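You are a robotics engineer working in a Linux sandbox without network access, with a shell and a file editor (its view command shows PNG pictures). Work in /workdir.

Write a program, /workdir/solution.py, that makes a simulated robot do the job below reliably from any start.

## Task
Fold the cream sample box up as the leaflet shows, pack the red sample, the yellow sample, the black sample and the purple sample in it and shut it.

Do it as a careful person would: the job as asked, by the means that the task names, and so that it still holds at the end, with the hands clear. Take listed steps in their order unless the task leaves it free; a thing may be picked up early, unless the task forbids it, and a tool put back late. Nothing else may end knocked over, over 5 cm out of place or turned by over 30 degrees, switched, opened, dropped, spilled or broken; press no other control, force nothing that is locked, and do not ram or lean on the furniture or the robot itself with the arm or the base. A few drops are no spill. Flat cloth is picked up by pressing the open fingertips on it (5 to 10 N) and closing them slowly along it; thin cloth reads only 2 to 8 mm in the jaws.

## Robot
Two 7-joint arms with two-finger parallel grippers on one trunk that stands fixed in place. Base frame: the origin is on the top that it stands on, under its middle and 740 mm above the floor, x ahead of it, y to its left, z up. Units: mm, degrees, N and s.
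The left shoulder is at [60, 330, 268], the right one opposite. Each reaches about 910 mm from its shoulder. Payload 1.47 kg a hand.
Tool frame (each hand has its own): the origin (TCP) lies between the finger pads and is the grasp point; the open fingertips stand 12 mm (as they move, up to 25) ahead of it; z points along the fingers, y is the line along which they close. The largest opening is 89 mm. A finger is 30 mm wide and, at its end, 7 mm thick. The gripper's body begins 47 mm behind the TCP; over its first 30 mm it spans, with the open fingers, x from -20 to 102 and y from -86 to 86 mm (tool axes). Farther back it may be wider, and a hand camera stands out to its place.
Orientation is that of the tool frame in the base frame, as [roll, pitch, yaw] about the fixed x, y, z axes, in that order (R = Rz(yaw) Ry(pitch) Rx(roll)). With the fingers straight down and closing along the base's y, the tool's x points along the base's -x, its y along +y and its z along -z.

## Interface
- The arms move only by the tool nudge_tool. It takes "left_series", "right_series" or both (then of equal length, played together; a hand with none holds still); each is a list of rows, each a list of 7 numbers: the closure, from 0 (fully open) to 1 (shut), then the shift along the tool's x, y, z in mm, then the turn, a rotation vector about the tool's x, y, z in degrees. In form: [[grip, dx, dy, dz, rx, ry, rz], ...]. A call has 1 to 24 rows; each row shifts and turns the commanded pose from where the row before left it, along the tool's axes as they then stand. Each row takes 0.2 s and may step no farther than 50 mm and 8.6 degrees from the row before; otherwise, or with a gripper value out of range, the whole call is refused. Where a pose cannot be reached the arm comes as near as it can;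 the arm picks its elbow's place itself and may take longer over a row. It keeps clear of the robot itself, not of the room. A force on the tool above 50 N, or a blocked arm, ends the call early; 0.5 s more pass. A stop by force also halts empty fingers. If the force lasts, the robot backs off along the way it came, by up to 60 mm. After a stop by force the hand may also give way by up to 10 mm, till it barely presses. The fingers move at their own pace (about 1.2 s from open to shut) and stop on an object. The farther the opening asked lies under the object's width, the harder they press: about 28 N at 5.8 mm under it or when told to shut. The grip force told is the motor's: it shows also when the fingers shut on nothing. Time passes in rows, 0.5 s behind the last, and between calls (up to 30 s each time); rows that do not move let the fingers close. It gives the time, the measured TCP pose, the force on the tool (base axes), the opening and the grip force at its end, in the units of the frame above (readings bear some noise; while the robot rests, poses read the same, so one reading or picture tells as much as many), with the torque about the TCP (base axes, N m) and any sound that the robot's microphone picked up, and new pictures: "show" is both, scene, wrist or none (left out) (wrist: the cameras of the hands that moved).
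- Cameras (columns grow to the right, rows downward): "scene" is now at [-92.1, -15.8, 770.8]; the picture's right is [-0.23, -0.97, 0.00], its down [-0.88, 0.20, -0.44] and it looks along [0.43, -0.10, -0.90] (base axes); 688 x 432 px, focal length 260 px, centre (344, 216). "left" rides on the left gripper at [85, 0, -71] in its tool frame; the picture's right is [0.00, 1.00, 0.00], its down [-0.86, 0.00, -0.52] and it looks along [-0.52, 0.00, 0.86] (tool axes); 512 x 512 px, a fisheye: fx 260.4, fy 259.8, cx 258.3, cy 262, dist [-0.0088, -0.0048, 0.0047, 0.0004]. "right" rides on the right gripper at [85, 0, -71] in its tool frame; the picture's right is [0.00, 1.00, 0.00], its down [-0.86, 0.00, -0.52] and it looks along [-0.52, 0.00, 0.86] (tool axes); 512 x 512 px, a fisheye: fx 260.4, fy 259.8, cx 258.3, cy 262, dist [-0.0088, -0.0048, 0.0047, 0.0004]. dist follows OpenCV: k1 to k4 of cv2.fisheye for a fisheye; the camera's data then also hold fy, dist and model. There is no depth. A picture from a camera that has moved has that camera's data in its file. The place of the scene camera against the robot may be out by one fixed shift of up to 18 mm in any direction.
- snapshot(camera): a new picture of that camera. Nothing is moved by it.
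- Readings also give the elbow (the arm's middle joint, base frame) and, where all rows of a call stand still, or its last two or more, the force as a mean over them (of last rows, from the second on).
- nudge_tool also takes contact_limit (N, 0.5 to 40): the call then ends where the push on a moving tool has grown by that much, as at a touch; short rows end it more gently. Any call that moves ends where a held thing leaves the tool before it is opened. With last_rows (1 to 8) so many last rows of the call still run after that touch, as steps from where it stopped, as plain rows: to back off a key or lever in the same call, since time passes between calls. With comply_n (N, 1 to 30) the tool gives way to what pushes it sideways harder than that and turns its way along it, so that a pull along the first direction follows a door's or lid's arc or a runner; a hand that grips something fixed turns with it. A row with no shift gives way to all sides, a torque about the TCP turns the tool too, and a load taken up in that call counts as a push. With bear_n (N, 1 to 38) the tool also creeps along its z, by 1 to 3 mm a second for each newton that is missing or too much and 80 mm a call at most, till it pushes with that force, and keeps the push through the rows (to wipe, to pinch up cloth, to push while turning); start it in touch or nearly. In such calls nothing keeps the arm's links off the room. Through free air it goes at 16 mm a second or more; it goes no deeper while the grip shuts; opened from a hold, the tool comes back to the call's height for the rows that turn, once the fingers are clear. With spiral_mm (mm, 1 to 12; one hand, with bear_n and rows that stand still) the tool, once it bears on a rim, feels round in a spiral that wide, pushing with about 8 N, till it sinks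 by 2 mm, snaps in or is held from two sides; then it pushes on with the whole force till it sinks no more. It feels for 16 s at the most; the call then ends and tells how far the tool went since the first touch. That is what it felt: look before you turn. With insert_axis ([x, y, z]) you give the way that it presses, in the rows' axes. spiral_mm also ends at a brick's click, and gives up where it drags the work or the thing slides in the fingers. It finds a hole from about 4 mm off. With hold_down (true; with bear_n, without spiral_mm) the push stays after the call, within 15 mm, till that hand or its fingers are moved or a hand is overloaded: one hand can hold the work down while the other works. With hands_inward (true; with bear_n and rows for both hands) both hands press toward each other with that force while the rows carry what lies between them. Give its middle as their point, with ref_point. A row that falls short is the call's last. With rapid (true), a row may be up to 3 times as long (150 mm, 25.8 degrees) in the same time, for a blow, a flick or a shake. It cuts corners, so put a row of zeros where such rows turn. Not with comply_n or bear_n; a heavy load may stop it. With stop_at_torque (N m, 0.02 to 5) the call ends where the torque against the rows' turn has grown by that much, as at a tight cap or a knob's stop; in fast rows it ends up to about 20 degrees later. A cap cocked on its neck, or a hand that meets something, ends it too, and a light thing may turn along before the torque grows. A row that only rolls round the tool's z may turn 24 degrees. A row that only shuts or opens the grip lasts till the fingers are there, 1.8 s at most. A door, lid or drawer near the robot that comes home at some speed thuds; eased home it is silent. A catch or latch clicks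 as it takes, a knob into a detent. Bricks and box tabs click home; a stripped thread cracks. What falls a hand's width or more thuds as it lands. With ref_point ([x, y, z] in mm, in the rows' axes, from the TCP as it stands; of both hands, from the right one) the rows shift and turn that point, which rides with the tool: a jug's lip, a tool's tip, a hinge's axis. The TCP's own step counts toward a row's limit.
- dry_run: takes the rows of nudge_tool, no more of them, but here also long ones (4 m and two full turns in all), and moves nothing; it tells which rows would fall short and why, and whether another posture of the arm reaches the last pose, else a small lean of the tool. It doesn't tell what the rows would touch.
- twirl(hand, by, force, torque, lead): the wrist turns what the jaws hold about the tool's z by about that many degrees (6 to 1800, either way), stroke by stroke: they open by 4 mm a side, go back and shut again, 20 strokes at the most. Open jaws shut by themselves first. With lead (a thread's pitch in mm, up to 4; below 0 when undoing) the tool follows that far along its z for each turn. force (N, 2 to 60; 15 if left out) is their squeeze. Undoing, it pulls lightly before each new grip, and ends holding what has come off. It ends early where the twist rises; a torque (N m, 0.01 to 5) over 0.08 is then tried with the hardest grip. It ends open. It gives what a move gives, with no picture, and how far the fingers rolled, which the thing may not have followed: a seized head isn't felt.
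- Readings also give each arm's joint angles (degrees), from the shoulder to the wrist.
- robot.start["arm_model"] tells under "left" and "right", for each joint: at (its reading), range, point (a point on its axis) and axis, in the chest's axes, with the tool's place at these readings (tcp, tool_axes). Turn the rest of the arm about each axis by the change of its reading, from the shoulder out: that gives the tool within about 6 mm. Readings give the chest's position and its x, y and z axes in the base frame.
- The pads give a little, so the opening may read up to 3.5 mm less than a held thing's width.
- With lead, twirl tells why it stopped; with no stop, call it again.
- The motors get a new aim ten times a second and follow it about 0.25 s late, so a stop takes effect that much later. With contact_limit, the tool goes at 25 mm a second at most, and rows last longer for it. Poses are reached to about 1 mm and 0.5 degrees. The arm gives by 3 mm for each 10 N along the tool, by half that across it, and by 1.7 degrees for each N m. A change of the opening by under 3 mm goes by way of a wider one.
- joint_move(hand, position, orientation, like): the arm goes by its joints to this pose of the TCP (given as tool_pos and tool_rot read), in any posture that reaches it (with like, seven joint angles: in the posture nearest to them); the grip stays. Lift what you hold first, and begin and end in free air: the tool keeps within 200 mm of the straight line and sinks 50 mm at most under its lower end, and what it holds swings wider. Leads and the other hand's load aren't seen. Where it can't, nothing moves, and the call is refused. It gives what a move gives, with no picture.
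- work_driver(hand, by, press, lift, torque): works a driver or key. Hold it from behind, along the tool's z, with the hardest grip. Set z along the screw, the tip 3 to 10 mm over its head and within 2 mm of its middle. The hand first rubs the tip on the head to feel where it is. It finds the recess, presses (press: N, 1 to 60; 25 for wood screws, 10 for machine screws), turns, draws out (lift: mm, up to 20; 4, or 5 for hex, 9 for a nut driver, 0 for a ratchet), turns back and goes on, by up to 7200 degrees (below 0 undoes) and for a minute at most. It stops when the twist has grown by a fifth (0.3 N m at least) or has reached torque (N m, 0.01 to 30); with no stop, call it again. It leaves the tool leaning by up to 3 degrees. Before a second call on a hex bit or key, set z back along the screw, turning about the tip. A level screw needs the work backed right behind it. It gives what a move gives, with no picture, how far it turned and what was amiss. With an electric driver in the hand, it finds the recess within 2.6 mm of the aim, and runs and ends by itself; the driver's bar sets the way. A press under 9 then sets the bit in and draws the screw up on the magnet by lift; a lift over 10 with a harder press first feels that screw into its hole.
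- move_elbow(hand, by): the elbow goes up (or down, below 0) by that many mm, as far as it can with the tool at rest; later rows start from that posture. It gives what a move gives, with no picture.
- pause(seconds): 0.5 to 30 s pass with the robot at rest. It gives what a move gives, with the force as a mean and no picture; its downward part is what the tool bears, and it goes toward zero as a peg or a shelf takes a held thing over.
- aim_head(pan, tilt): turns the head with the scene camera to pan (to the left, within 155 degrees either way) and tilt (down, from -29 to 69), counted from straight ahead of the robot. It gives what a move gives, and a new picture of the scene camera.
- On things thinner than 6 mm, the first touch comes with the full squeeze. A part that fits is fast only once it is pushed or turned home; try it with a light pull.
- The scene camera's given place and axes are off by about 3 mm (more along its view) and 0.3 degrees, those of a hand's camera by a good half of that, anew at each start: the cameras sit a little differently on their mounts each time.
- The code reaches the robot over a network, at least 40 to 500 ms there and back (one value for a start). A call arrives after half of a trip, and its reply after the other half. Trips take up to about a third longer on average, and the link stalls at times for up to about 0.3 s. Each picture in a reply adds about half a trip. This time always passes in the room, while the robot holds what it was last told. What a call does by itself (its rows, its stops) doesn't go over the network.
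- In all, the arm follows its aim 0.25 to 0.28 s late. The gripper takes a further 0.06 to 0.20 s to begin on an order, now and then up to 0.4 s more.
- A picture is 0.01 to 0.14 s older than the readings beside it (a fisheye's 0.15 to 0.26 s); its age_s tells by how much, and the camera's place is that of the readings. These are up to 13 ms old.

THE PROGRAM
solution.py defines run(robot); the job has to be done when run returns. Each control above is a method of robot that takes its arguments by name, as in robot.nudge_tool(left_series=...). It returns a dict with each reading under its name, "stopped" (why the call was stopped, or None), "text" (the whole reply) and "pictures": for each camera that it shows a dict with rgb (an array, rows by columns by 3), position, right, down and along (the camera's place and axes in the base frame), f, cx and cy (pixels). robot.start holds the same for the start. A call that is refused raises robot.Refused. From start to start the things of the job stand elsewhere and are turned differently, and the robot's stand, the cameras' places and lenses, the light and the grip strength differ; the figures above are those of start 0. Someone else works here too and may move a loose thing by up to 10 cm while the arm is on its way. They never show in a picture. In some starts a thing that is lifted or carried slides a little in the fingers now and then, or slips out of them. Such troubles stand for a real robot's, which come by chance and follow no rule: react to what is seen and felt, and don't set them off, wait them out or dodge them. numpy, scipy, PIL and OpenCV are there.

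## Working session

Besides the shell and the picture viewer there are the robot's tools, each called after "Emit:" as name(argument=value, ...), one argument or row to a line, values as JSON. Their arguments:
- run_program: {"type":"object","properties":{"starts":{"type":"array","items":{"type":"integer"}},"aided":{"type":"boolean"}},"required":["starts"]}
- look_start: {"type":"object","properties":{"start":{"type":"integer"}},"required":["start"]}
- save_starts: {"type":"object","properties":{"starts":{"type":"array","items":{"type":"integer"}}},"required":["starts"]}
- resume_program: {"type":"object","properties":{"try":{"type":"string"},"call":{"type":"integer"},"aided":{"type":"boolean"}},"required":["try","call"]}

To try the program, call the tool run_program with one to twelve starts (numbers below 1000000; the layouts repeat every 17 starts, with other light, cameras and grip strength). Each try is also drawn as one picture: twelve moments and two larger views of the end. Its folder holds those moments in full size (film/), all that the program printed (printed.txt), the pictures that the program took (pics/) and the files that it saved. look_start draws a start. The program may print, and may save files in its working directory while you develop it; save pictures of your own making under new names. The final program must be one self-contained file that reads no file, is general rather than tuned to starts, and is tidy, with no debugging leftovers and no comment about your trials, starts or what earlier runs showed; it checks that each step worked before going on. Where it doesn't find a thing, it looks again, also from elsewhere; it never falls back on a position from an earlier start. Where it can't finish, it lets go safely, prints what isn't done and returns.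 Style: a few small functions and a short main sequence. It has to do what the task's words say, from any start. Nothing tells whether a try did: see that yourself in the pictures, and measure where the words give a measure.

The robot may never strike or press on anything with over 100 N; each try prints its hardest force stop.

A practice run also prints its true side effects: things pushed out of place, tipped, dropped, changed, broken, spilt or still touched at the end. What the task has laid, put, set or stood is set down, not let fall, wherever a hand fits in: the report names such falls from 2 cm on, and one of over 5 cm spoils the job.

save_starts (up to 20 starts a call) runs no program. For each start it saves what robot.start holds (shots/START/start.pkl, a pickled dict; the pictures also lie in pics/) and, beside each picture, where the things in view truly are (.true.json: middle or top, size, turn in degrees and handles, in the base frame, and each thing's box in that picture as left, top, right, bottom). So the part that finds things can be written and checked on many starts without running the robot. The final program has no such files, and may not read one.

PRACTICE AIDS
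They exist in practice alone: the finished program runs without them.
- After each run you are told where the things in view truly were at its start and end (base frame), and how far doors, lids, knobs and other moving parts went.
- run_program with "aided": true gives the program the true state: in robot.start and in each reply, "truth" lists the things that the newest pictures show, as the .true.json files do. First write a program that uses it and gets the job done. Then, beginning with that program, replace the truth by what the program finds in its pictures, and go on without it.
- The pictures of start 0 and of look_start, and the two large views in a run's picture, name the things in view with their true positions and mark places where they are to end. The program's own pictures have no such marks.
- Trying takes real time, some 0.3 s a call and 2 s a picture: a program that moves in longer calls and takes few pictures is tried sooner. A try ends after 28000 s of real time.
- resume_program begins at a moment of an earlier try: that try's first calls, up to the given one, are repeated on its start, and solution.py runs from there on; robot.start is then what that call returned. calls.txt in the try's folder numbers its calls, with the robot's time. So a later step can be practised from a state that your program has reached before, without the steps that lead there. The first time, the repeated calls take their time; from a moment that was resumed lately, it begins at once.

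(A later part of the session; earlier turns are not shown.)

```bash
cd /workdir; ls; ls src dev runs | head -150; wc src/*.py dev/*.py
```

```text
__pycache__
dev
pics
runs
shots
solution.py
src
start0
dev:
data.py
debug.py
ed.py
exp.py
lib0.py
lib1.py
lib2.py
mk
model.py
off.py
old
ops.py
t1.py
t_backwall.py
t_close.py
t_prep.py
util.py

runs:
002_start7
003_start7
004_start10
005_start10
006_start10
007_start4
008_start4
009_start4
010_start13
011_start4
012_start4
013_start4
014_start4
015_start7
016_start7
017_start7
018_start7
019_start7
020_start7
021_start7
022_start7
023_start7
024_start7
025_start7
026_start7
027_start7
028_start7
029_start7
030_start7
031_start7
032_start7
033_start7
034_start7
035_start7
036_start7
037_start7
038_start7
039_start7
040_start7
041_start7
042_start7
043_start7
044_start7
045_start7
046_start7
047_start7
048_start7
049_start7
050_start7
051_start7
052_start7
053_start7
054_start7
055_start7
056_start7
057_start7
058_start7
059_start7
060_start7
061_start7
062_start7
063_start7
064_start7
065_start7
066_start7
067_start7
068_start7
069_start7
070_start7
071_start11
071_start13
071_start2
071_start4
071_start5
071_start8
072_start13
073_start7
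074_start7
075_start7
076_start0
076_start1
076_start13
076_start14
076_start2
076_start4
076_start7
076_start9
077_start4
077_start7
078_start0
078_start13
078_start14
078_start5
079_start0
079_start13

src:
a_geometry.py
b_vision.py
c_hands.py
d_folding.py
e_packing.py
f_planning.py
g_job.py
   144    707   5240 src/a_geometry.py
   170   1219   9593 src/b_vision.py
   192    909   8608 src/c_hands.py
   285   1997  14248 src/d_folding.py
    99    646   4876 src/e_packing.py
   143    925   7266 src/f_planning.py
   179    877   7834 src/g_job.py
    10     33    487 dev/data.py
   111    431   7177 dev/debug.py
     8     24    463 dev/ed.py
    59    222   3503 dev/exp.py
    30     76   1603 dev/lib0.py
    58    201   3200 dev/lib1.py
    29     61   1582 dev/lib2.py
     1    186   1499 dev/model.py
    32     89   1624 dev/off.py
   258    607  17250 dev/ops.py
    33     83   2726 dev/t1.py
    16     25   1067 dev/t_backwall.py
    26     67   2148 dev/t_close.py
    19     22   1179 dev/t_prep.py
    22     73   1082 dev/util.py
  1924   9480 104255 total
```

```bash
cd /workdir; cat src/a_geometry.py src/b_vision.py
```

```text
"""Folds the cream sample box, packs the four samples in it and shuts it.

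Lengths are mm and angles degrees. The box frame lies under the middle of the base panel,
with x to the right, y toward the lid and z up.
"""
import re
from collections import Counter, namedtuple
from contextlib import suppress
from functools import partial

import cv2
import numpy as np
from scipy import ndimage
from scipy.spatial.transform import Rotation

X, Y, Z = np.eye(3)


# ---------------------------------------------------------------- geometry

def unit(v):
    return np.asarray(v, float) / np.linalg.norm(v)


def cs(angle):
    return np.array([np.cos(np.radians(angle)), np.sin(np.radians(angle))])


def wrap(angle):
    return (angle + 180) % 360 - 180


def pose(rotation, position):
    m = np.eye(4)
    m[:3, :3], m[:3, 3] = rotation, position
    return m


def turn(axis, angle):
    return cv2.Rodrigues(np.radians(angle) * np.asarray(axis, float))[0]


def placed(place):
    """The frame of a place (x, y, yaw) on the table, or of each of many."""
    x, y, yaw = np.moveaxis(place, -1, 0)
    (c, s), o = cs(yaw), 0 * x
    return np.moveaxis([[c, -s, o, x], [s, c, o, y], [o, o, o + 1, o], [o, o, o, o + 1]], (0, 1), (-2, -1))


def carry(m, points):
    return np.asarray(points) @ m[:3, :3].T + m[:3, 3]


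def heading(v):
    return np.degrees(np.arctan2(v[..., 1], v[..., 0]))


def axes(along, across):
    z = unit(along)
    x = unit(across - z * np.dot(across, z))
    return np.column_stack([x, np.cross(z, x), z])


def project(cam, points):
    x, y, z = ((points - cam['position']) @ np.array([cam['right'], cam['down'], cam['along']]).T).T
    if cam.get('model') == 'fisheye':
        r = np.hypot(x, y) + 1e-9
        a = np.minimum(np.arctan2(r, z), 1.5)
        scale = a * np.polyval([*cam['dist'][::-1], 1], a * a) / r
    else:
        scale = 1 / np.maximum(z, 1e-3)
    return np.column_stack([cam['cx'] + cam['f'] * x * scale, cam['cy'] + cam.get('fy', cam['f']) * y * scale])


def corrected(cam, offset):
    """A camera's data after a shift and a turn along its own axes."""
    own = np.column_stack([cam['right'], cam['down'], cam['along']])
    right, down, along = (own @ turn(offset[3:], 1)).T
    return {**cam, 'position': cam['position'] + own @ offset[:3], 'right': right, 'down': down, 'along': along}


def shadow(eye, points, height=0.0):
    """Where the rays from the eye through the points meet a level plane."""
    rays = points - eye
    return (eye + rays * ((height - eye[2]) / np.minimum(rays[..., 2:], -1e-3)))[..., :2]


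# ---------------------------------------------------------------- the blank

def both_halves(half):
    return half + [(-x, y) for x, y in half[::-1]]


def blank():
    """name: (parent, point on the hinge, direction away from the hinge, outline), lying flat."""
    panels = {
        'base': (None, (0, 0), Y, both_halves([(86.5, -66.5), (86.5, 66.5)])),
        'front wall': ('base', (0, -66.5), -Y, both_halves([(87, -111.5), (87, -66.5)])),
        'wall top': ('front wall', (0, -111.5), -Y, both_halves([(83, -118.3), (83, -111.5)])),
        'inner wall': ('wall top', (0, -118.3), -Y, both_halves([(80.3, -162), (83, -118.3)])),
        'back wall': ('base', (0, 66.5), Y, both_halves([(87, 66.5), (87, 111.6)])),
        'lid': ('back wall', (0, 111.6), Y, both_halves([(82, 111.6), (82, 234.1)])),
        'flap': ('lid', (0, 234.1), Y, both_halves([(77, 234.1), (66, 271.6)])),
    }
    for s in (1, -1):
        for name, parent, hinge, out, outline in (
                ('side', 'base', (86.5, 0), s * X, [(86.5, -64), (131.3, -64), (131.3, 64), (86.5, 64)]),
                ('front ear', ('side', s), (110, -63.2), -Y,
                 [(89, -122.2), (119.5, -122.2), (129.7, -102), (129.7, -63.2), (89, -63.2)]),
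                ('back ear', ('side', s), (110, 63.2), Y,
                 [(89, 63.2), (129.7, 63.2), (129.7, 97), (119.5, 117.2), (89, 117.2)]),
                ('wing', 'lid', (82, 188), s * X,
                 [(82, 119.5), (94, 124), (106, 137), (119.5, 160), (119.5, 215.5), (82, 230)])):
            panels[name, s] = (parent, (s * hinge[0], hinge[1]), out, [(s * x, y) for x, y in outline][::s])
    return {name: (parent, np.array([*hinge, 1.5]), out, np.array([(x, y, 1.5) for x, y in outline]))
            for name, (parent, hinge, out, outline) in panels.items()}


PANELS = blank()


def panel_frames(place, folds):
    frames = {None: placed(place)}
    for name, (parent, hinge, out, _) in PANELS.items():
        r = turn((out[1], -out[0], 0), folds.get(name, 0))
        frames[name] = frames[parent] @ pose(r, hinge - r @ hinge)
    return frames


def outlines(place, folds):
    frames = panel_frames(place, folds)
    return [carry(frames[name], panel[3]) for name, panel in PANELS.items()]


def rim_marks(outline):
    """Evenly spread points on an outline, with the direction of the edge at each."""
    marks = []
    for a, b in zip(outline, np.roll(outline, -1, 0)):
        n = int(np.linalg.norm(b - a) / 6)
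        marks += [(a + (b - a) * k / n, unit(b - a)) for k in range(1, n)]
    return np.array(marks).transpose(1, 0, 2)


RIMS = {name: rim_marks(panel[3]) for name, panel in PANELS.items()}


# ---------------------------------------------------------------- seeing

GK = 0.6
CARD_TINT = np.array([0.215, -0.05])    # log(R/G), log(B/G) of the card less those of the table
MOUNT_DOUBT = {'scene': [10, 10, 10, 0.3, 0.3, 0.3], 'left': [2, 2, 3, 0.2, 0.2, 0.2], 'right': [2, 2, 3, 0.2, 0.2, 0.2]}
FEET = [(0, 0, 60), (-80, 0, 60), (60, 330, 65), (60, -330, 65)]    # the camera post and the arms: x, y, radius
CELL, MAP_CORNER, MAP_SHAPE = 3.0, np.array([-250.0, -750.0]), (500, 350)
MAP_POINTS = np.pad(MAP_CORNER + CELL * np.indices(MAP_SHAPE)[::-1].reshape(2, -1).T, ((0, 0), (0, 1)))


def sample(image, pixels):
    pixels = pixels.astype(np.float32)
    return cv2.remap(image, pixels[..., 0], pixels[..., 1], cv2.INTER_LINEAR)


def table_tint(tint, usable):
    """The table's tint in a picture: the common green that has the card's tint beside it."""
    counts, edges, _ = np.histogram2d(*tint[usable].T, bins=np.arange(-0.6, 0.4, 0.01))
    counts = cv2.GaussianBlur(counts, (0, 0), 1)
    beside = np.roll(counts, tuple(-np.round(CARD_TINT / 0.01).astype(int)), (0, 1))
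    return edges[list(np.unravel_index(np.argmax(counts * (beside + 1)), counts.shape))] + 0.005


class View:
    """One picture, sorted into card, table and the rest."""

    def __init__(self, name, cam, table=None):
        self.name, self.cam, self.eye = name, cam, np.asarray(cam['position'], float)
        rgb = cam['rgb'].astype(np.float32)
        logs = np.log(cv2.GaussianBlur(rgb, (0, 0), 0.9) + 1)
        light = logs[..., 1]
        tint, usable = logs[..., [0, 2]] - logs[..., [1]], (light > 2.6) & (rgb.max(2) < 253)
        self.table_tint = table_tint(tint, usable) if table is None else table
        self.tint = tint - self.table_tint.astype(np.float32)
        self.grey = cv2.GaussianBlur(rgb[..., 0] - GK * float(np.exp(self.table_tint[0])) * rgb[..., 1], (0, 0), 0.7)
        table = usable & (np.linalg.norm(self.tint, axis=2) < 0.06)
        self.light = light - (np.median(light[table]) if table.any() else 4.4)
        card = usable & (np.linalg.norm((self.tint - CARD_TINT + [0, 0.025]) / [0.065, 0.085], axis=2) < 1) & (self.light > -0.7)
        self.card, self.table = card.astype(np.float32), table.astype(np.float32)
        self.map_pixels = project(cam, MAP_POINTS).reshape(*MAP_SHAPE, 2)
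        self.evidence = sample(self.card - self.table, self.map_pixels)

    def stencil(self, shapes, corner, size):
        """The shapes as this picture would show them on the table: 1 within, -1 close around."""
        within = np.zeros((size, size), np.uint8)
        for shape in shapes:
            cells = (shadow(self.eye, shape) - corner) / CELL
            cv2.fillConvexPoly(within, np.round(16 * np.clip(cells, -999, 999)).astype(np.int32), 1, shift=4)
        return 2 * within.astype(np.float32) - cv2.dilate(within, np.ones((13, 13), np.uint8))

    def matches(self, place, folds, reach):
        """How well the box fits when shifted from the place by each number of cells within reach."""
        half, pad = 120, 120 + reach
        col, row = np.round((place[:2] - MAP_CORNER) / CELL).astype(int)
        stencil = self.stencil(outlines(place, folds), MAP_CORNER + CELL * np.array([col - half, row - half]), 2 * half + 1)
        window = cv2.getRectSubPix(self.evidence, (2 * pad + 1,) * 2, (float(col), float(row)))
        return cv2.matchTemplate(window, stencil, cv2.TM_CCORR)

    def rim(self, frames):
        """Per panel, the rim marks of its near face that have no card behind or before them."""
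        shapes = [shadow(self.eye, carry(frames[name], p[3])).astype(np.float32) for name, p in PANELS.items()]
        found = {}
        for name, (points, tangents) in RIMS.items():
            m = frames[name]
            facing = unit(self.eye - carry(m, points.mean(0))) @ m[:3, 2]
            if abs(facing) < 0.2:
                continue
            points = points + 1.5 * np.sign(facing) * Z
            beyond = shadow(self.eye, carry(m, points + np.cross(tangents, Z) * 5 / abs(facing)))
            free = np.ones(len(points), bool)
            for shape in shapes:
                to, edge = beyond[:, None] - shape, np.roll(shape, -1, 0) - shape
                side = edge[:, 0] * to[..., 1] - edge[:, 1] * to[..., 0]
                free &= (side.min(1) < 0) & (side.max(1) > 0)
            found[name] = points[free], tangents[free]
        return found

    def edges(self, pixels, normals, reach):
        """How far along each normal the card ends, or nan where no such edge shows."""
        steps = np.arange(-reach - 6, reach + 6.1, 0.5)
        lines = pixels[:, None] + normals[:, None] * steps[:, None]
        grey, card, light = (sample(image, lines) for image in (self.grey, self.card, self.light))
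        at = lambda a, k: a[:, 12 + k:len(steps) - 12 + k]
        drop = (at(grey, -2) - at(grey, 2)) / (at(grey, -6) + 5)
        gate = (at(card, -6) > 0.5) & (at(card, 10) < 0.5) & (at(light, 10) > -0.75) & (drop > 0.1)
        best = np.argmax(drop * gate * np.exp(-(at(steps[None], 0) / (1.5 * reach)) ** 2), 1)
        rows, k = np.arange(len(best)), np.clip(best, 1, drop.shape[1] - 2)
        a, b, c = drop[rows, k - 1], drop[rows, k], drop[rows, k + 1]
        fine = np.clip((a - c) / np.minimum(2 * (a - 2 * b + c), -1e-6), -1, 1)
        return np.where(gate[rows, best], steps[12 + k] + 0.5 * fine, np.nan)


def search_box(views, place, folds, reach, turns):
    """The best fit and rough place of the box within reach (mm) and these turns; of near equals, the expected one."""
    cells = int(reach / CELL)
    best = (1.1 * sum(view.matches(place, folds, 0)[0, 0] for view in views), tuple(place))
    for by in turns:
        trial = place + by * Z
        scores = sum(view.matches(trial, folds, cells) for view in views)
        row, col = np.unravel_index(np.argmax(scores), scores.shape)
        best = max(best, (scores.max(), tuple(trial + CELL * np.array([col - cells, row - cells, 0]))))
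    return np.array(best[1])


def edge_misses(view, states, reach):
    """How far (px) the seen edges lie from those of the first state, and how far the other states move these."""
    rim = view.rim(states[0][0])

    def pixels(frames, offsets, ahead=0, out=0):
        marks = [carry(frames[name], p + ahead * t + out * np.cross(t, Z)) for name, (p, t) in rim.items()]
        return project(corrected(view.cam, offsets.get(view.name, np.zeros(6))), np.vstack(marks))

    here = pixels(*states[0])
    normals = (pixels(*states[0], ahead=1) - here)[:, ::-1] * [1, -1]
    normals *= np.sign(((pixels(*states[0], out=1) - here) * normals).sum(1))[:, None]
    normals /= np.linalg.norm(normals, axis=1)[:, None] + 1e-9
    rows = np.column_stack([view.edges(here, normals, reach)]
                           + [((pixels(*state) - here) * normals).sum(1) for state in states[1:]])
    return rows[np.isfinite(rows[:, 0])]


def fit_box(views, place, folds, mounts=()):
    """Refines the place, the bent creases and the named cameras' offsets on the card's edges.

    Gives these and the doubt (mm) that is left of the place."""
    guess = np.concatenate([place, list(folds.values()), np.zeros(6 * len(mounts))])
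    doubt = np.concatenate([[30, 30, 10], [4] * len(folds), *(MOUNT_DOUBT[name] for name in mounts)])

    def parts(s):
        return s[:3], dict(zip(folds, s[3:])), dict(zip(mounts, s[3 + len(folds):].reshape(-1, 6)))

    state = guess
    for reach in (10, 6, 3, 2, 2):
        trials = [parts(state + step) for step in np.vstack([0 * state, 0.1 * np.eye(len(state))])]
        states = [(panel_frames(p, f), offsets) for p, f, offsets in trials]
        rows = np.vstack([edge_misses(view, states, reach) for view in views])
        misses, slopes, step = rows[:, 0], 10 * rows[:, 1:], 0 * state
        for _ in range(5):
            weighted = slopes.T * 0.3 / (1 + ((misses - slopes @ step) / max(1.2, reach / 3)) ** 2)
            spread = np.linalg.inv(weighted @ slopes + np.diag(doubt ** -2.0))
            step = spread @ (weighted @ misses + (guess - state) / doubt ** 2)
        state = state + step
    return *parts(state), np.sqrt(spread[0, 0] + spread[1, 1] + spread[2, 2])


class Ground:
    """The table top as the hand cameras saw it: where it ends, and where other things stand on it."""

    def __init__(self, views, shapes):
        table = sum(cv2.morphologyEx(view.evidence, cv2.MORPH_CLOSE, np.ones((5, 5))) < -0.5 for view in views) > 0
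        own = np.zeros(MAP_SHAPE, np.uint8)
        for shape in shapes:
            cv2.fillConvexPoly(own, np.round((shape[:, :2] - MAP_CORNER) / CELL).astype(np.int32), 1)
        own = ndimage.binary_dilation(own, iterations=5)
        for x, y, radius in FEET:
            own |= np.linalg.norm(MAP_POINTS - [x, y, 0], axis=1).reshape(MAP_SHAPE) < radius + 35
        free = ndimage.binary_propagation(own, mask=own | table)
        top = cv2.fillConvexPoly(np.zeros(MAP_SHAPE, np.uint8),
                                 cv2.convexHull(cv2.findNonZero(np.uint8(free & table))), 1) > 0
        things = ndimage.binary_opening(top & ~free, iterations=4)
        self.inside = CELL * (ndimage.distance_transform_edt(top) - ndimage.distance_transform_edt(~top))
        self.clear = CELL * (ndimage.distance_transform_edt(~things) - ndimage.distance_transform_edt(things))


def at_points(plan, points):
    """The values of a map at the points."""
    cells = np.clip(np.round((points[..., :2] - MAP_CORNER) / CELL), 0, np.subtract(MAP_SHAPE[::-1], 1)).astype(int)
    return plan[cells[..., 1], cells[..., 0]]
```

```bash
cd /workdir; cat src/c_hands.py src/d_folding.py
```

```text
# ---------------------------------------------------------------- the hands

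WRIST = 250    # how far behind the TCP the wrist's middle lies


class Trouble(Exception):
    """Something went otherwise than it should."""


class Lost(Trouble):
    """A thing is not where it should be."""


class Spot(namedtuple('Spot', 'tool grip')):
    """A pose of the tool with a closure of the fingers."""

    def shifted(self, by):
        return Spot(pose(self.tool[:3, :3], self.tool[:3, 3] + by), self.grip)

    def at_height(self, z):
        return self.shifted((z - self.tool[2, 3]) * Z)

    def within(self, frame):
        return Spot(frame @ self.tool, self.grip)

    def row_to(self, other):
        spin = Rotation.from_matrix(self.tool[:3, :3].T @ other.tool[:3, :3]).as_rotvec(degrees=True)
        return np.array([other.grip, *(other.tool - self.tool)[:3, 3] @ self.tool[:3, :3], *spin])

    def spread(self, path, step):
        """The path from here, as spots that are one row apart."""
        spots = []
        for a, b in zip([self, *path], path):
            row = a.row_to(b)
            count = int(max(np.linalg.norm(row[1:4]) / step, np.linalg.norm(row[4:]) / 8) - 1e-3) + 1
            spots += [Spot(a.tool @ pose(turn(row[4:], share), share * row[1:4]), np.interp(share, [0, 1], [a.grip, b.grip]))
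                      for share in np.arange(1, count + 1) / count]
        return spots


def splay(gap):
    return np.arcsin((gap / 2 - 8) / 55)


def closure(gap):
    return float(np.clip((40.15 - np.degrees(splay(gap))) / 48.7, 0, 1)) if gap > 0 else 1.0


def finger(point, along=-Z, camera=Y, gap=0, touch=(0, 0)):
    """The spot that brings the fingers' end to a point; touch is the place across that end."""
    r = axes(along, np.asarray(camera, float))
    return Spot(pose(r, point - r @ [*touch, 55 * np.cos(splay(gap)) - 30]), closure(gap))


class Hand:
    def __init__(self, arms, name, side):
        self.arms, self.name, self.side = arms, name, side
        self.shoulder = np.add(arms.reply['arm_model'][name]['point'][0], arms.reply['chest position'])[:2]
        self.aim, self.holding = Spot(self.tool(), 0.0), False

    def reading(self, what):
        return np.array(self.arms.reply[f'{self.name}_{what}'])

    def tool(self):
        rotation = Rotation.from_euler('xyz', self.reading('tool_rot'), degrees=True).as_matrix()
        return pose(rotation, self.reading('tool_pos'))

    def here(self):
        return self.arms.local(Spot(self.tool(), self.aim.grip))

    def force(self):
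        return self.reading('force') @ self.arms.frame[:3, :3]

    def posture(self, tools):
        """For poses of the tool: the wrist as seen from the shoulder, and the camera's roll from that line."""
        wrist = tools[..., :2, 3] - WRIST * tools[..., :2, 2] - self.shoulder
        return wrist, wrap(heading(tools[..., :2, 0]) - heading(wrist))

    def rows(self, spots):
        rows = [a.row_to(b).tolist() for a, b in zip([self.aim, *spots], spots)]
        self.aim = spots[-1]
        return {self.name + '_series': rows}

    def go(self, *path, **options):
        self.arms.move({self: path}, **options)

    def touch(self, spot):
        """Goes slowly toward a spot, till it is there or meets something."""
        with suppress(Trouble):
            self.go(spot, step=2, contact_limit=4)

    def open_to(self, gap, holding=False):
        self.holding = holding
        self.arms.call('nudge_tool', **self.rows([Spot(self.aim.tool, closure(gap))]))
        return self.reading('finger_gap')

    def swing(self, start, end):
        """Spots between two that lean alike, in an arc round the shoulder and with the wrist within its range."""
        tools = self.arms.frame @ [start.tool, end.tool]
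        wrists, rolls = self.posture(tools)
        sweep, reaches = wrap(np.diff(heading(wrists))[0]), np.linalg.norm(wrists, axis=1)
        for share in np.linspace(0, 1, 25):
            r = turn(Z, share * (sweep + rolls[1] - rolls[0])) @ tools[0, :3, :3]
            wrist = np.interp(share, [0, 1], reaches) * cs(heading(wrists[0]) + share * sweep)
            yield self.arms.local(Spot(pose(r, [*self.shoulder + wrist + WRIST * r[:2, 2], start.tool[2, 3]]), start.grip))

    def jump(self, spot, like=None):
        """Goes by the joints, into the posture with the wrist untwisted and the elbow up and clear of the walls."""
        goal = spot.within(self.arms.frame)
        wrist, roll = self.posture(goal.tool)
        inward = -self.side * heading(wrist)
        swivel = np.clip(inward + 20, 0, 55) * np.interp(np.linalg.norm(wrist), [400, 520], [1, 0])
        like = [inward - swivel, -10, swivel, 140, 0, 55, self.side * roll] if like is None else like
        if np.linalg.norm(self.aim.row_to(goal)[1:]) > 1:
            self.arms.call('joint_move', hand=self.name, position=goal.tool[:3, 3].tolist(), like=np.array(like).tolist(),
                           orientation=Rotation.from_matrix(goal.tool[:3, :3]).as_euler('xyz', degrees=True).tolist())
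            self.aim = Spot(goal.tool, self.aim.grip)
        if goal.grip != self.aim.grip:
            self.arms.call('nudge_tool', **self.rows([goal]))

    def home(self):
        return self.arms.local(Spot(finger((*self.shoulder + [400, 0], 300), camera=X).tool, self.aim.grip))

    def face_front(self):
        """Turns an arm that points far out to the side round its base, so that no part of it rises meanwhile."""
        by = self.side * heading(self.posture(self.tool())[0]) - 15
        if by > 20:
            about = placed([*self.shoulder, -self.side * by]) @ placed([*-self.shoulder, 0])
            self.jump(self.arms.local(self.aim.within(about)), self.reading('joint angles') + by * np.eye(7)[0])


class Arms:
    """Both hands. Spots are given in the frame of the box's place."""

    def __init__(self, robot):
        self.robot, self.reply, self.place, self.clicked = robot, robot.start, np.array([250.0, 0, 0]), False
        self.hands = (Hand(self, 'left', 1), Hand(self, 'right', -1))

    @property
    def frame(self):
        return placed(self.place)

    def local(self, spot):
        return spot.within(np.linalg.inv(self.frame))

    def call(self, control, **arguments):
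        self.reply = getattr(self.robot, control)(**arguments)
        self.clicked |= bool(re.search('heard.*click', self.reply['text']))
        for hand in self.hands:
            short = f'{hand.name} hand out of reach' in self.reply['text']
            if self.reply['stopped'] or short or ('bear_n' in arguments and hand.name + '_series' in arguments):
                hand.aim = Spot(hand.tool(), hand.aim.grip)
        if self.reply['stopped']:
            raise Trouble(self.reply['stopped'])

    def move(self, paths, step=40, **options):
        """Takes hands along their paths. Card that slides from between open fingers stops the robot, but not the move."""
        ahead = {hand: [spot.within(self.frame) for spot in path] for hand, path in paths.items()}
        still = {hand: [self.local(hand.aim)] for hand in self.hands if hand not in paths}
        while any(ahead.values()):
            ahead = {hand: hand.aim.spread(path, step) for hand, path in ahead.items()}
            count, series = min(24, max(map(len, ahead.values()))), {}
            for hand, spots in ahead.items():
                series |= hand.rows((spots + (spots[-1:] or [hand.aim]) * count)[:count])
            try:
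                self.call('nudge_tool', **series, **options)
            except Trouble as stop:
                slid = re.search(r'row (\d+).*left the tool', str(stop))
                if not slid or any(hand.holding for hand in paths):
                    raise
                count = int(slid[1]) - 1
                self.move(still, step=2)
            ahead = {hand: spots[count:] for hand, spots in ahead.items()}

    def wait(self, seconds):
        self.call('pause', seconds=seconds)

    def jump(self, spots):
        """Brings each hand to its spot; a hand with none goes out of the way. Hands that bar each other first part."""
        def in_turn(spots):
            goals = {hand: spots.get(hand) or hand.home() for hand in self.hands}
            for hand in sorted(goals, key=lambda h: h.side * (h.tool() - goals[h].within(self.frame).tool)[1, 3]):
                hand.jump(goals[hand])

        try:
            in_turn(spots)
        except self.robot.Refused:
            self.move({hand: [hand.here().shifted(40 * hand.side * self.frame[1, :3])] for hand in self.hands})
            in_turn({})
            in_turn(spots)


# ---------------------------------------------------------------- folding

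# A way gives the spots that each hand must reach, what the hands then do, and the worker if only one will do.
Way = namedtuple('Way', 'holder worker act hand', defaults=[None])
# A step's outcomes are the angles that it may leave its creases at, first those of success.
Step = namedtuple('Step', 'title ways outcomes')
SIDES = {1: 'right', -1: 'left'}


def holds(point, away, lean=0.2):
    """The spots at which a hand can hold the card down at a point while it leans away from the other hand."""
    spots = [finger((*point, 3), -Z - lean * away, camera) for camera in (away, np.cross(away, Z), np.cross(Z, away))]
    return [spot.shifted(abs(spot.tool[2, :2]) @ [15, 4] * Z) for spot in spots]


def press(hand, spot, force, stiffness=4):
    """Lowers the shut fingers at a spot till they bear on it with about this force."""
    hand.go(spot.shifted(6 * Z), step=30)
    depth = force / stiffness
    for _ in range(5):
        hand.go(spot.shifted(-depth * Z), step=2)
        borne = hand.force()[2]
        if borne > force - 3:
            return
        depth += min(5, (force - borne) / max(2.5, borne / depth))
    raise Trouble('nothing bears the fingers')


def edge_finger(name):
    """A panel's length, and the spot with the shut fingers' narrow side at (out, up) from its crease."""
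    _, hinge, out, outline = PANELS[name]
    return ((outline - hinge) @ out).max(), lambda a, b: finger(hinge + a * out + b * Z, camera=out, touch=(-15, 0))


def start_edge(job, hand, name):
    """Bends a flat panel up by friction on its edge, so that it stays off the table."""
    (length, at), out = edge_finger(name), PANELS[name][2]
    for _ in range(3):
        hand.go(at(length + 10, 4))
        depth = 6
        hand.go(at(length + 10, -1), at(length + 10, -3), at(length + 9, -4.5), at(length - depth, -4.5), step=5)
        while hand.force() @ out < 9 and depth < 16:
            depth += min(6, (10.5 - hand.force() @ out) / 1.6)
            hand.go(at(length - depth, -4.5), step=5)
        off = (hand.here().tool - at(length, -1.5).tool)[:3, 3] @ out
        job.place = job.place + job.frame[:3, :3] @ out * off
        hand.go(*(at(*(length - depth - off) * cs(a) - [0, 4.5 - min(a, 6) / 2]) for a in range(0, 40, 3)), step=6)
        lifted = np.linalg.norm(hand.force()) > 1.5
        hand.go(at(length + 4, 0.6 * length), step=12)
        if lifted:
            return
    raise Trouble('the edge slips off the fingers')


def fold_up(job, holder, worker, hold, name, over):
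    """Folds a panel up from the table, and beyond upright, since it springs back."""
    press(holder, hold, 28)
    job.look(worker)
    length, at = edge_finger(name)
    if job.folds.get(name, 0) < 20:
        start_edge(job, worker, name)

    def under(a, clear=1.5):
        return at(*(length - np.interp(a, [0, 30, 70], [5, 6, 12])) * cs(a) + clear * cs(a - 90))

    worker.go(at(length + 4, 0.6 * length), at(length + 4, 0), step=20)
    worker.go(*map(under, (3, 6, 10, 15, 21, 28, 36, 45, 55, 66, 78, *range(90, over, 12))), under(over, 0.5), step=8)
    job.wait(4)
    worker.go(*(under(a, 3) for a in np.linspace(over, 0.6 * over - 15, 5)[1:]), at(0.8 * length, length + 20), step=20)


def folding_up(title, name, over, success, point, away):
    length, at = edge_finger(name)
    return Step(title, [Way([hold], [at(length + 10, 0), at(12 - length, 12)],
                            partial(fold_up, hold=hold, name=name, over=over))
                        for hold in holds(point, away)], [success, {name: 35}, {name: 0}])


def ear_finger(side, end, camera, angle):
    """The spot at which the shut fingers have swung an ear in by this angle."""
    c, s = cs(angle)
    normal = np.array([side * c, end * s, 0])
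    point = [side * (86.5 - 38 * s), end * (63.2 + 38 * c), 13] + normal * (abs(normal) @ [8, 15, 0] + 1.5)
    return finger(point, -Z - 0.2 * side * X, camera)


def swing_ear(job, holder, worker, hold, at, over, righting):
    press(holder, hold, 16)
    job.look(worker)
    worker.go(at(-65).shifted(45 * Z), at(-65), step=25)
    worker.go(*map(at, np.linspace(-65, over, 16)[1:]), step=14)
    job.wait(4)
    worker.go(*map(at, np.linspace(over, 60, 5)[1:]), at(60).shifted(50 * Z), *righting[:2], step=25)
    worker.go(*righting[1:], step=6)


def folding_ear(side, end):
    """An ear's step. Swinging it in bends the side out, so the fingers end by pushing that upright."""
    (name, over), ways = (('front ear', side), 155) if end < 0 else (('back ear', side), 151), []
    for camera in (Y, -Y):
        at = partial(ear_finger, side, end, camera)
        righting = [finger((side * x, 25 * end, z), -Z - 0.2 * side * X, camera)
                    for x, z in ((112, 63), (112, 35), (95, 35), (95, 35), (108, 35))]
        ways += [Way([hold], [at(-65), at(20), at(110)], partial(swing_ear, hold=hold, at=at, over=over, righting=righting))
                 for hold in holds((-45 * side, -28 * end), -side * X)]
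    return Step(f'{SIDES[side]} {name[0]}', ways, [{name: angle} for angle in (90, 20, -30)])


def front_pad(camera, point, tilt, gap, pad=1):
    """The spot with the end of the outer pad (or with pad -1 the inner one) at (out, up) from the front crease."""
    return finger((0, -66.5 - point[0], 1.5 + point[1]), (0, *cs(tilt - 90)), camera, gap, (0, pad * camera[0] * gap / 2))


def start_inner_wall(job, hand, at):
    """Bends the inner wall up by its edge with the outer pad, while the inner one keeps the wall top down."""
    arc = ((4, 5, 0.5), (8, 6, -2.5), (14, 6.5, -3), (20, 7, -2), (28, 7.5, 0), (36, 7.5, 2), (45, 7.5, 4), (55, 7.5, 6), (65, 7, 7))
    hand.go(at((103, 60), 2, 50), at((103, 14), 2, 50), step=20)
    hand.go(at((103, 2), 2, 50), at((103, -1.5), 4, 50), step=6)
    hand.go(at((96, -1.5), 4, 50), at((93, -1.5), 4, 50), step=6)
    hand.go(*(at((48.5, -1.3) + (48 - depth) * cs(a), tilt, 50) for a, depth, tilt in arc), step=9)
    lifted = np.linalg.norm(hand.force()) > 1.5
    hand.go(at((80, 42), 7, 50), at((100, 30), 7, 50), step=20)
    if not lifted:
        raise Trouble('the edge slips off the fingers')


def raise_front(job, hand, at):
    """Stands the inner wall up between the open fingers, grips it, and draws the front wall up by it."""
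    hand.go(at((100, 30), 7, 50), at((102, 1), 7, 50), step=15)
    arc = ((14, 0, 10), (25, 0, 11), (35, 0, 12), (45, 0, 13), (55, 0, 14), (65, 1, 15), (75, 2, 17), (85, 3, 20))
    hand.go(*(at((49.5 + out, -below) + 47 * cs(a), 7, 50) for a, out, below in arc),
            at((53, 22), 4, 25), *[at((51, 22), 0, 0)] * 3, step=10)
    if hand.reading('finger_gap') < 0.8:
        raise Trouble('the inner wall is not between the fingers')
    hand.go(*(at(45 * cs(a) + 6.8 * cs(20 + a * 5 / 6) + 19 * cs(90 + tilt) - [1.5 * cs(a)[0], 0], -tilt, 0)
              for a, tilt in zip(np.linspace(8, 92, 9), np.linspace(0, 12, 9))), step=10)
    job.wait(2)
    hand.go(at((30, 75), 0, 40), at((50, 80), 7, 50), at((50, 115), 7, 50), step=15)


def roll_front(hand, at):
    """Rolls the inner wall over and down with the inner pad, till the fingers straddle the double wall."""
    def on_inner(wall, top, inner, along, clear):
        return 45 * cs(wall) + 6.8 * cs(wall + top) + along * cs(wall + inner) + clear * cs(wall + inner - 90)

    def closing(inner, along, tilt):
        point = on_inner(88, 42, inner, along, 1.5)
        return at(point, tilt, (3.1 - point[0]) / cs(tilt)[0], -1)

    hand.go(at((62, 110), 15, 50, -1), at(on_inner(45, 15, 40, 36, 12), 15, 50, -1), step=20)
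    stations = ((45, 15, 40, 36), (65, 20, 50, 36), (85, 25, 60, 37), (89, 35, 75, 38))
    hand.go(*(at(on_inner(*station, 5), 15, 50, -1) for station in stations), closing(90, 38, 15), step=8)
    hand.go(closing(105, 36, 12), closing(120, 33, 9), closing(135, 28, 6), step=5)
    hand.go(closing(150, 24, 3), closing(165, 21, 1), closing(180, 20, 0), step=3)


def latch_front(job, presser, pincher, top, pinch):
    """Presses the double wall down while the other hand nips it, till the tabs click into their slots."""
    pincher.go(pinch(0, 30, 15), pinch(1, 26, 15), step=10)
    job.move({pincher: [pinch(1, 5, 13)]}, step=4)
    presser.go(presser.here().at_height(95), top.shifted(14 * Z), step=30)
    job.clicked = False
    for loose, firm in ((9, 5.5), (9, 3), (11, 7)):
        pincher.open_to(loose)
        press(presser, top, 30, stiffness=6)
        pincher.open_to(firm)
        presser.go(presser.here().shifted(2 * Z), step=0.6)
        if job.clicked:
            break
    presser.go(top.shifted(30 * Z))
    pincher.open_to(34)
    if not job.clicked:
        raise Trouble('the tabs have not clicked home')


def fold_front(job, holder, worker, hold, top, at, pinch):
    press(holder, hold, 28)
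    job.look(worker)
    if not job.folds.get('inner wall'):
        start_inner_wall(job, worker, at)
    if not job.folds.get('front wall'):
        raise_front(job, worker, at)
    roll_front(worker, at)
    latch_front(job, holder, worker, top, pinch)


def folding_front():
    ways = []
    for camera, side in ((X, 1), (X, -1), (-X, 1), (-X, -1)):
        def pinch(share, z, gap, camera=camera, side=side):
            return finger((60 * side * share, -63, z), camera=camera, gap=gap)

        at = partial(front_pad, camera)
        for outlook in (Y, -side * X):
            hold = next(spot for spot in holds((0, 44), Y, 0.45) if spot.tool[:3, 0] @ outlook > 0.5)
            top = next(spot for spot in holds((-68 * side, -60), -side * X, 0.45)
                       if spot.tool[:3, 0] @ outlook > 0.5).shifted(48 * Z)
            ways.append(Way([hold, top], [at((103, 0), 4, 50), pinch(1, 10, 13)],
                            partial(fold_front, hold=hold, top=top, at=at, pinch=pinch)))
    outcomes = ((89, 87, 93), (58, 40, 55), (45, 15, 40), (0, 0, 40), (0, 0, 0))
    return Step('front wall', ways, [dict(zip(('front wall', 'wall top', 'inner wall'), angles)) for angles in outcomes])


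def wing_finger(side, angle, gap=0, back=0):
    """The spot that grips a wing of the lid when the back wall is raised by this angle."""
    slant = 50 + 0.82 * angle
    point = [66.5, 1.5] + (112 - angle / 50) * cs(angle) + 18 * cs(angle + 90) + back * cs(slant)
    return finger((82.3 * side, *point), (0, *-cs(slant)), (0, *cs(slant - 90)), gap)


def raise_back(job, holder, worker, hold, at):
    press(holder, hold, 18)
    job.look(worker)
    worker.go(at(0, 28, 70), at(0, 28), step=20)
    if worker.open_to(0, holding=True) < 0.5:
        raise Trouble('the wing is not between the fingers')
    worker.go(*map(at, np.linspace(0, 91, 14)[1:]), step=18)
    job.wait(3)
    worker.go(at(80), at(68), at(58), at(48), step=25)
    worker.open_to(28)
    worker.go(at(48, 28, 60), step=20)


def folding_back():
    fingers = {side: partial(wing_finger, side) for side in (1, -1)}
    return Step('back wall', [Way([hold], [at(0, 28, 70), at(0), at(45), at(91)], partial(raise_back, hold=hold, at=at))
                              for side, at in fingers.items() for hold in holds((-30 * side, -16), -side * X, 0.25)],
                [{'back wall': angle} for angle in (42, 15, 0)])


def folding_stages():
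    """The leaflet's steps; those of one stage may come in any order."""
    return [[folding_up(f'{SIDES[s]} side', ('side', s), 157, {('side', s): 88, ('front ear', s): -28, ('back ear', s): -28},
                        (-40 * s, 0), -s * X) for s in SIDES],
            [folding_ear(s, -1) for s in SIDES],
            [folding_front()],
            [folding_ear(s, 1) for s in SIDES],
            [folding_up('lid flap', 'flap', 102, {'flap': 58}, (0, 148), -Y)]
            + [folding_up(f'{SIDES[s]} lid wing', ('wing', s), 156, {('wing', s): 90}, (-35 * s, 185), -s * X) for s in SIDES],
            [folding_back()]]


def front_finger(point, lean):
    return finger((0, *point), (0, *cs(lean - 90)), -Y, touch=(-15, 0))


def lid_finger(wall, lid, along, lean, below=0):
    """The spot with the shut fingers on the lid's outside, for these slopes of the back wall and the lid."""
    point = [66.5, 1.5 - below] + 45.1 * cs(wall) + along * cs(lid) + 1.5 * cs(lid - 90)
    return finger((0, *point), (0, *cs(-lean - 90)), Y, touch=(-15, 0))


def shut_lid(job, front, back):
    """One hand backs the box and then tucks the flap in; the other swings the lid over and presses it down."""
    def on_lid(slope, below=5):
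        return lid_finger(90, slope, 20, 180 - slope, below)

    def on_flap(slope, flap, depth):
        return front_finger([66.5, 46.5] + 122.5 * cs(slope) + 20 * cs(slope + flap)
                            + (1.5 - depth) * cs(slope + flap - 90), 12)

    front.go(front_finger((-78, 70), 28), front_finger((-74, 25), 28), step=25)
    front.go(front_finger((-68.5, 25), 28), step=4)
    back.go(lid_finger(33, 31, 124, 0, -60), lid_finger(33, 31, 124, 0, 18), step=30)
    back.go(*(lid_finger(wall, lid, 124, 0, 18) for wall, lid in ((42, 44), (50, 55), (60, 70), (68, 85))),
            *(lid_finger(*s) for s in ((70, 92, 60, 5), (80, 110, 60, 5), (88, 125, 50, 10), (90, 138, 35, 18), (90, 148, 25, 24))),
            step=10)
    back.go(on_lid(154, 0), on_lid(154), step=2.5)
    front.go(front_finger((-95, 40), 28), front_finger((-95, 90), 20), on_flap(154, 58, -14), step=20)
    front.go(on_flap(155, 58, 0), step=6)
    for slope, flap, depth in ((156, 72, 1), (157, 87, 2), (158, 100, 3), (162, 98, 3), (165, 96, 3), (167, 94, 3)):
        job.move({front: [on_flap(slope, flap, depth)], back: [on_lid(slope)]}, step=3)
    front.go(on_flap(167, 95, -10).shifted(3 * Z), step=4)
    back.go(*map(on_lid, np.linspace(167, 183, 9)[1:]), step=2)
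    job.wait(5)
    back.go(on_lid(180, -3), on_lid(180, -20), step=4)


def shutting():
    way = Way([front_finger((-80, 25), 28), front_finger((-55, 60), 12)],
              [lid_finger(33, 31, 124, 0, 18), lid_finger(90, 154, 20, 26), lid_finger(90, 183, 20, -3)], shut_lid)
    return Step('lid', [way], [dict(zip(('back wall', 'lid', 'flap'), angles))
                               for angles in ((88, 93, 86), (88, 70, 70), (50, 50, 60), (45, 25, 58), (42, 0, 58))])
```

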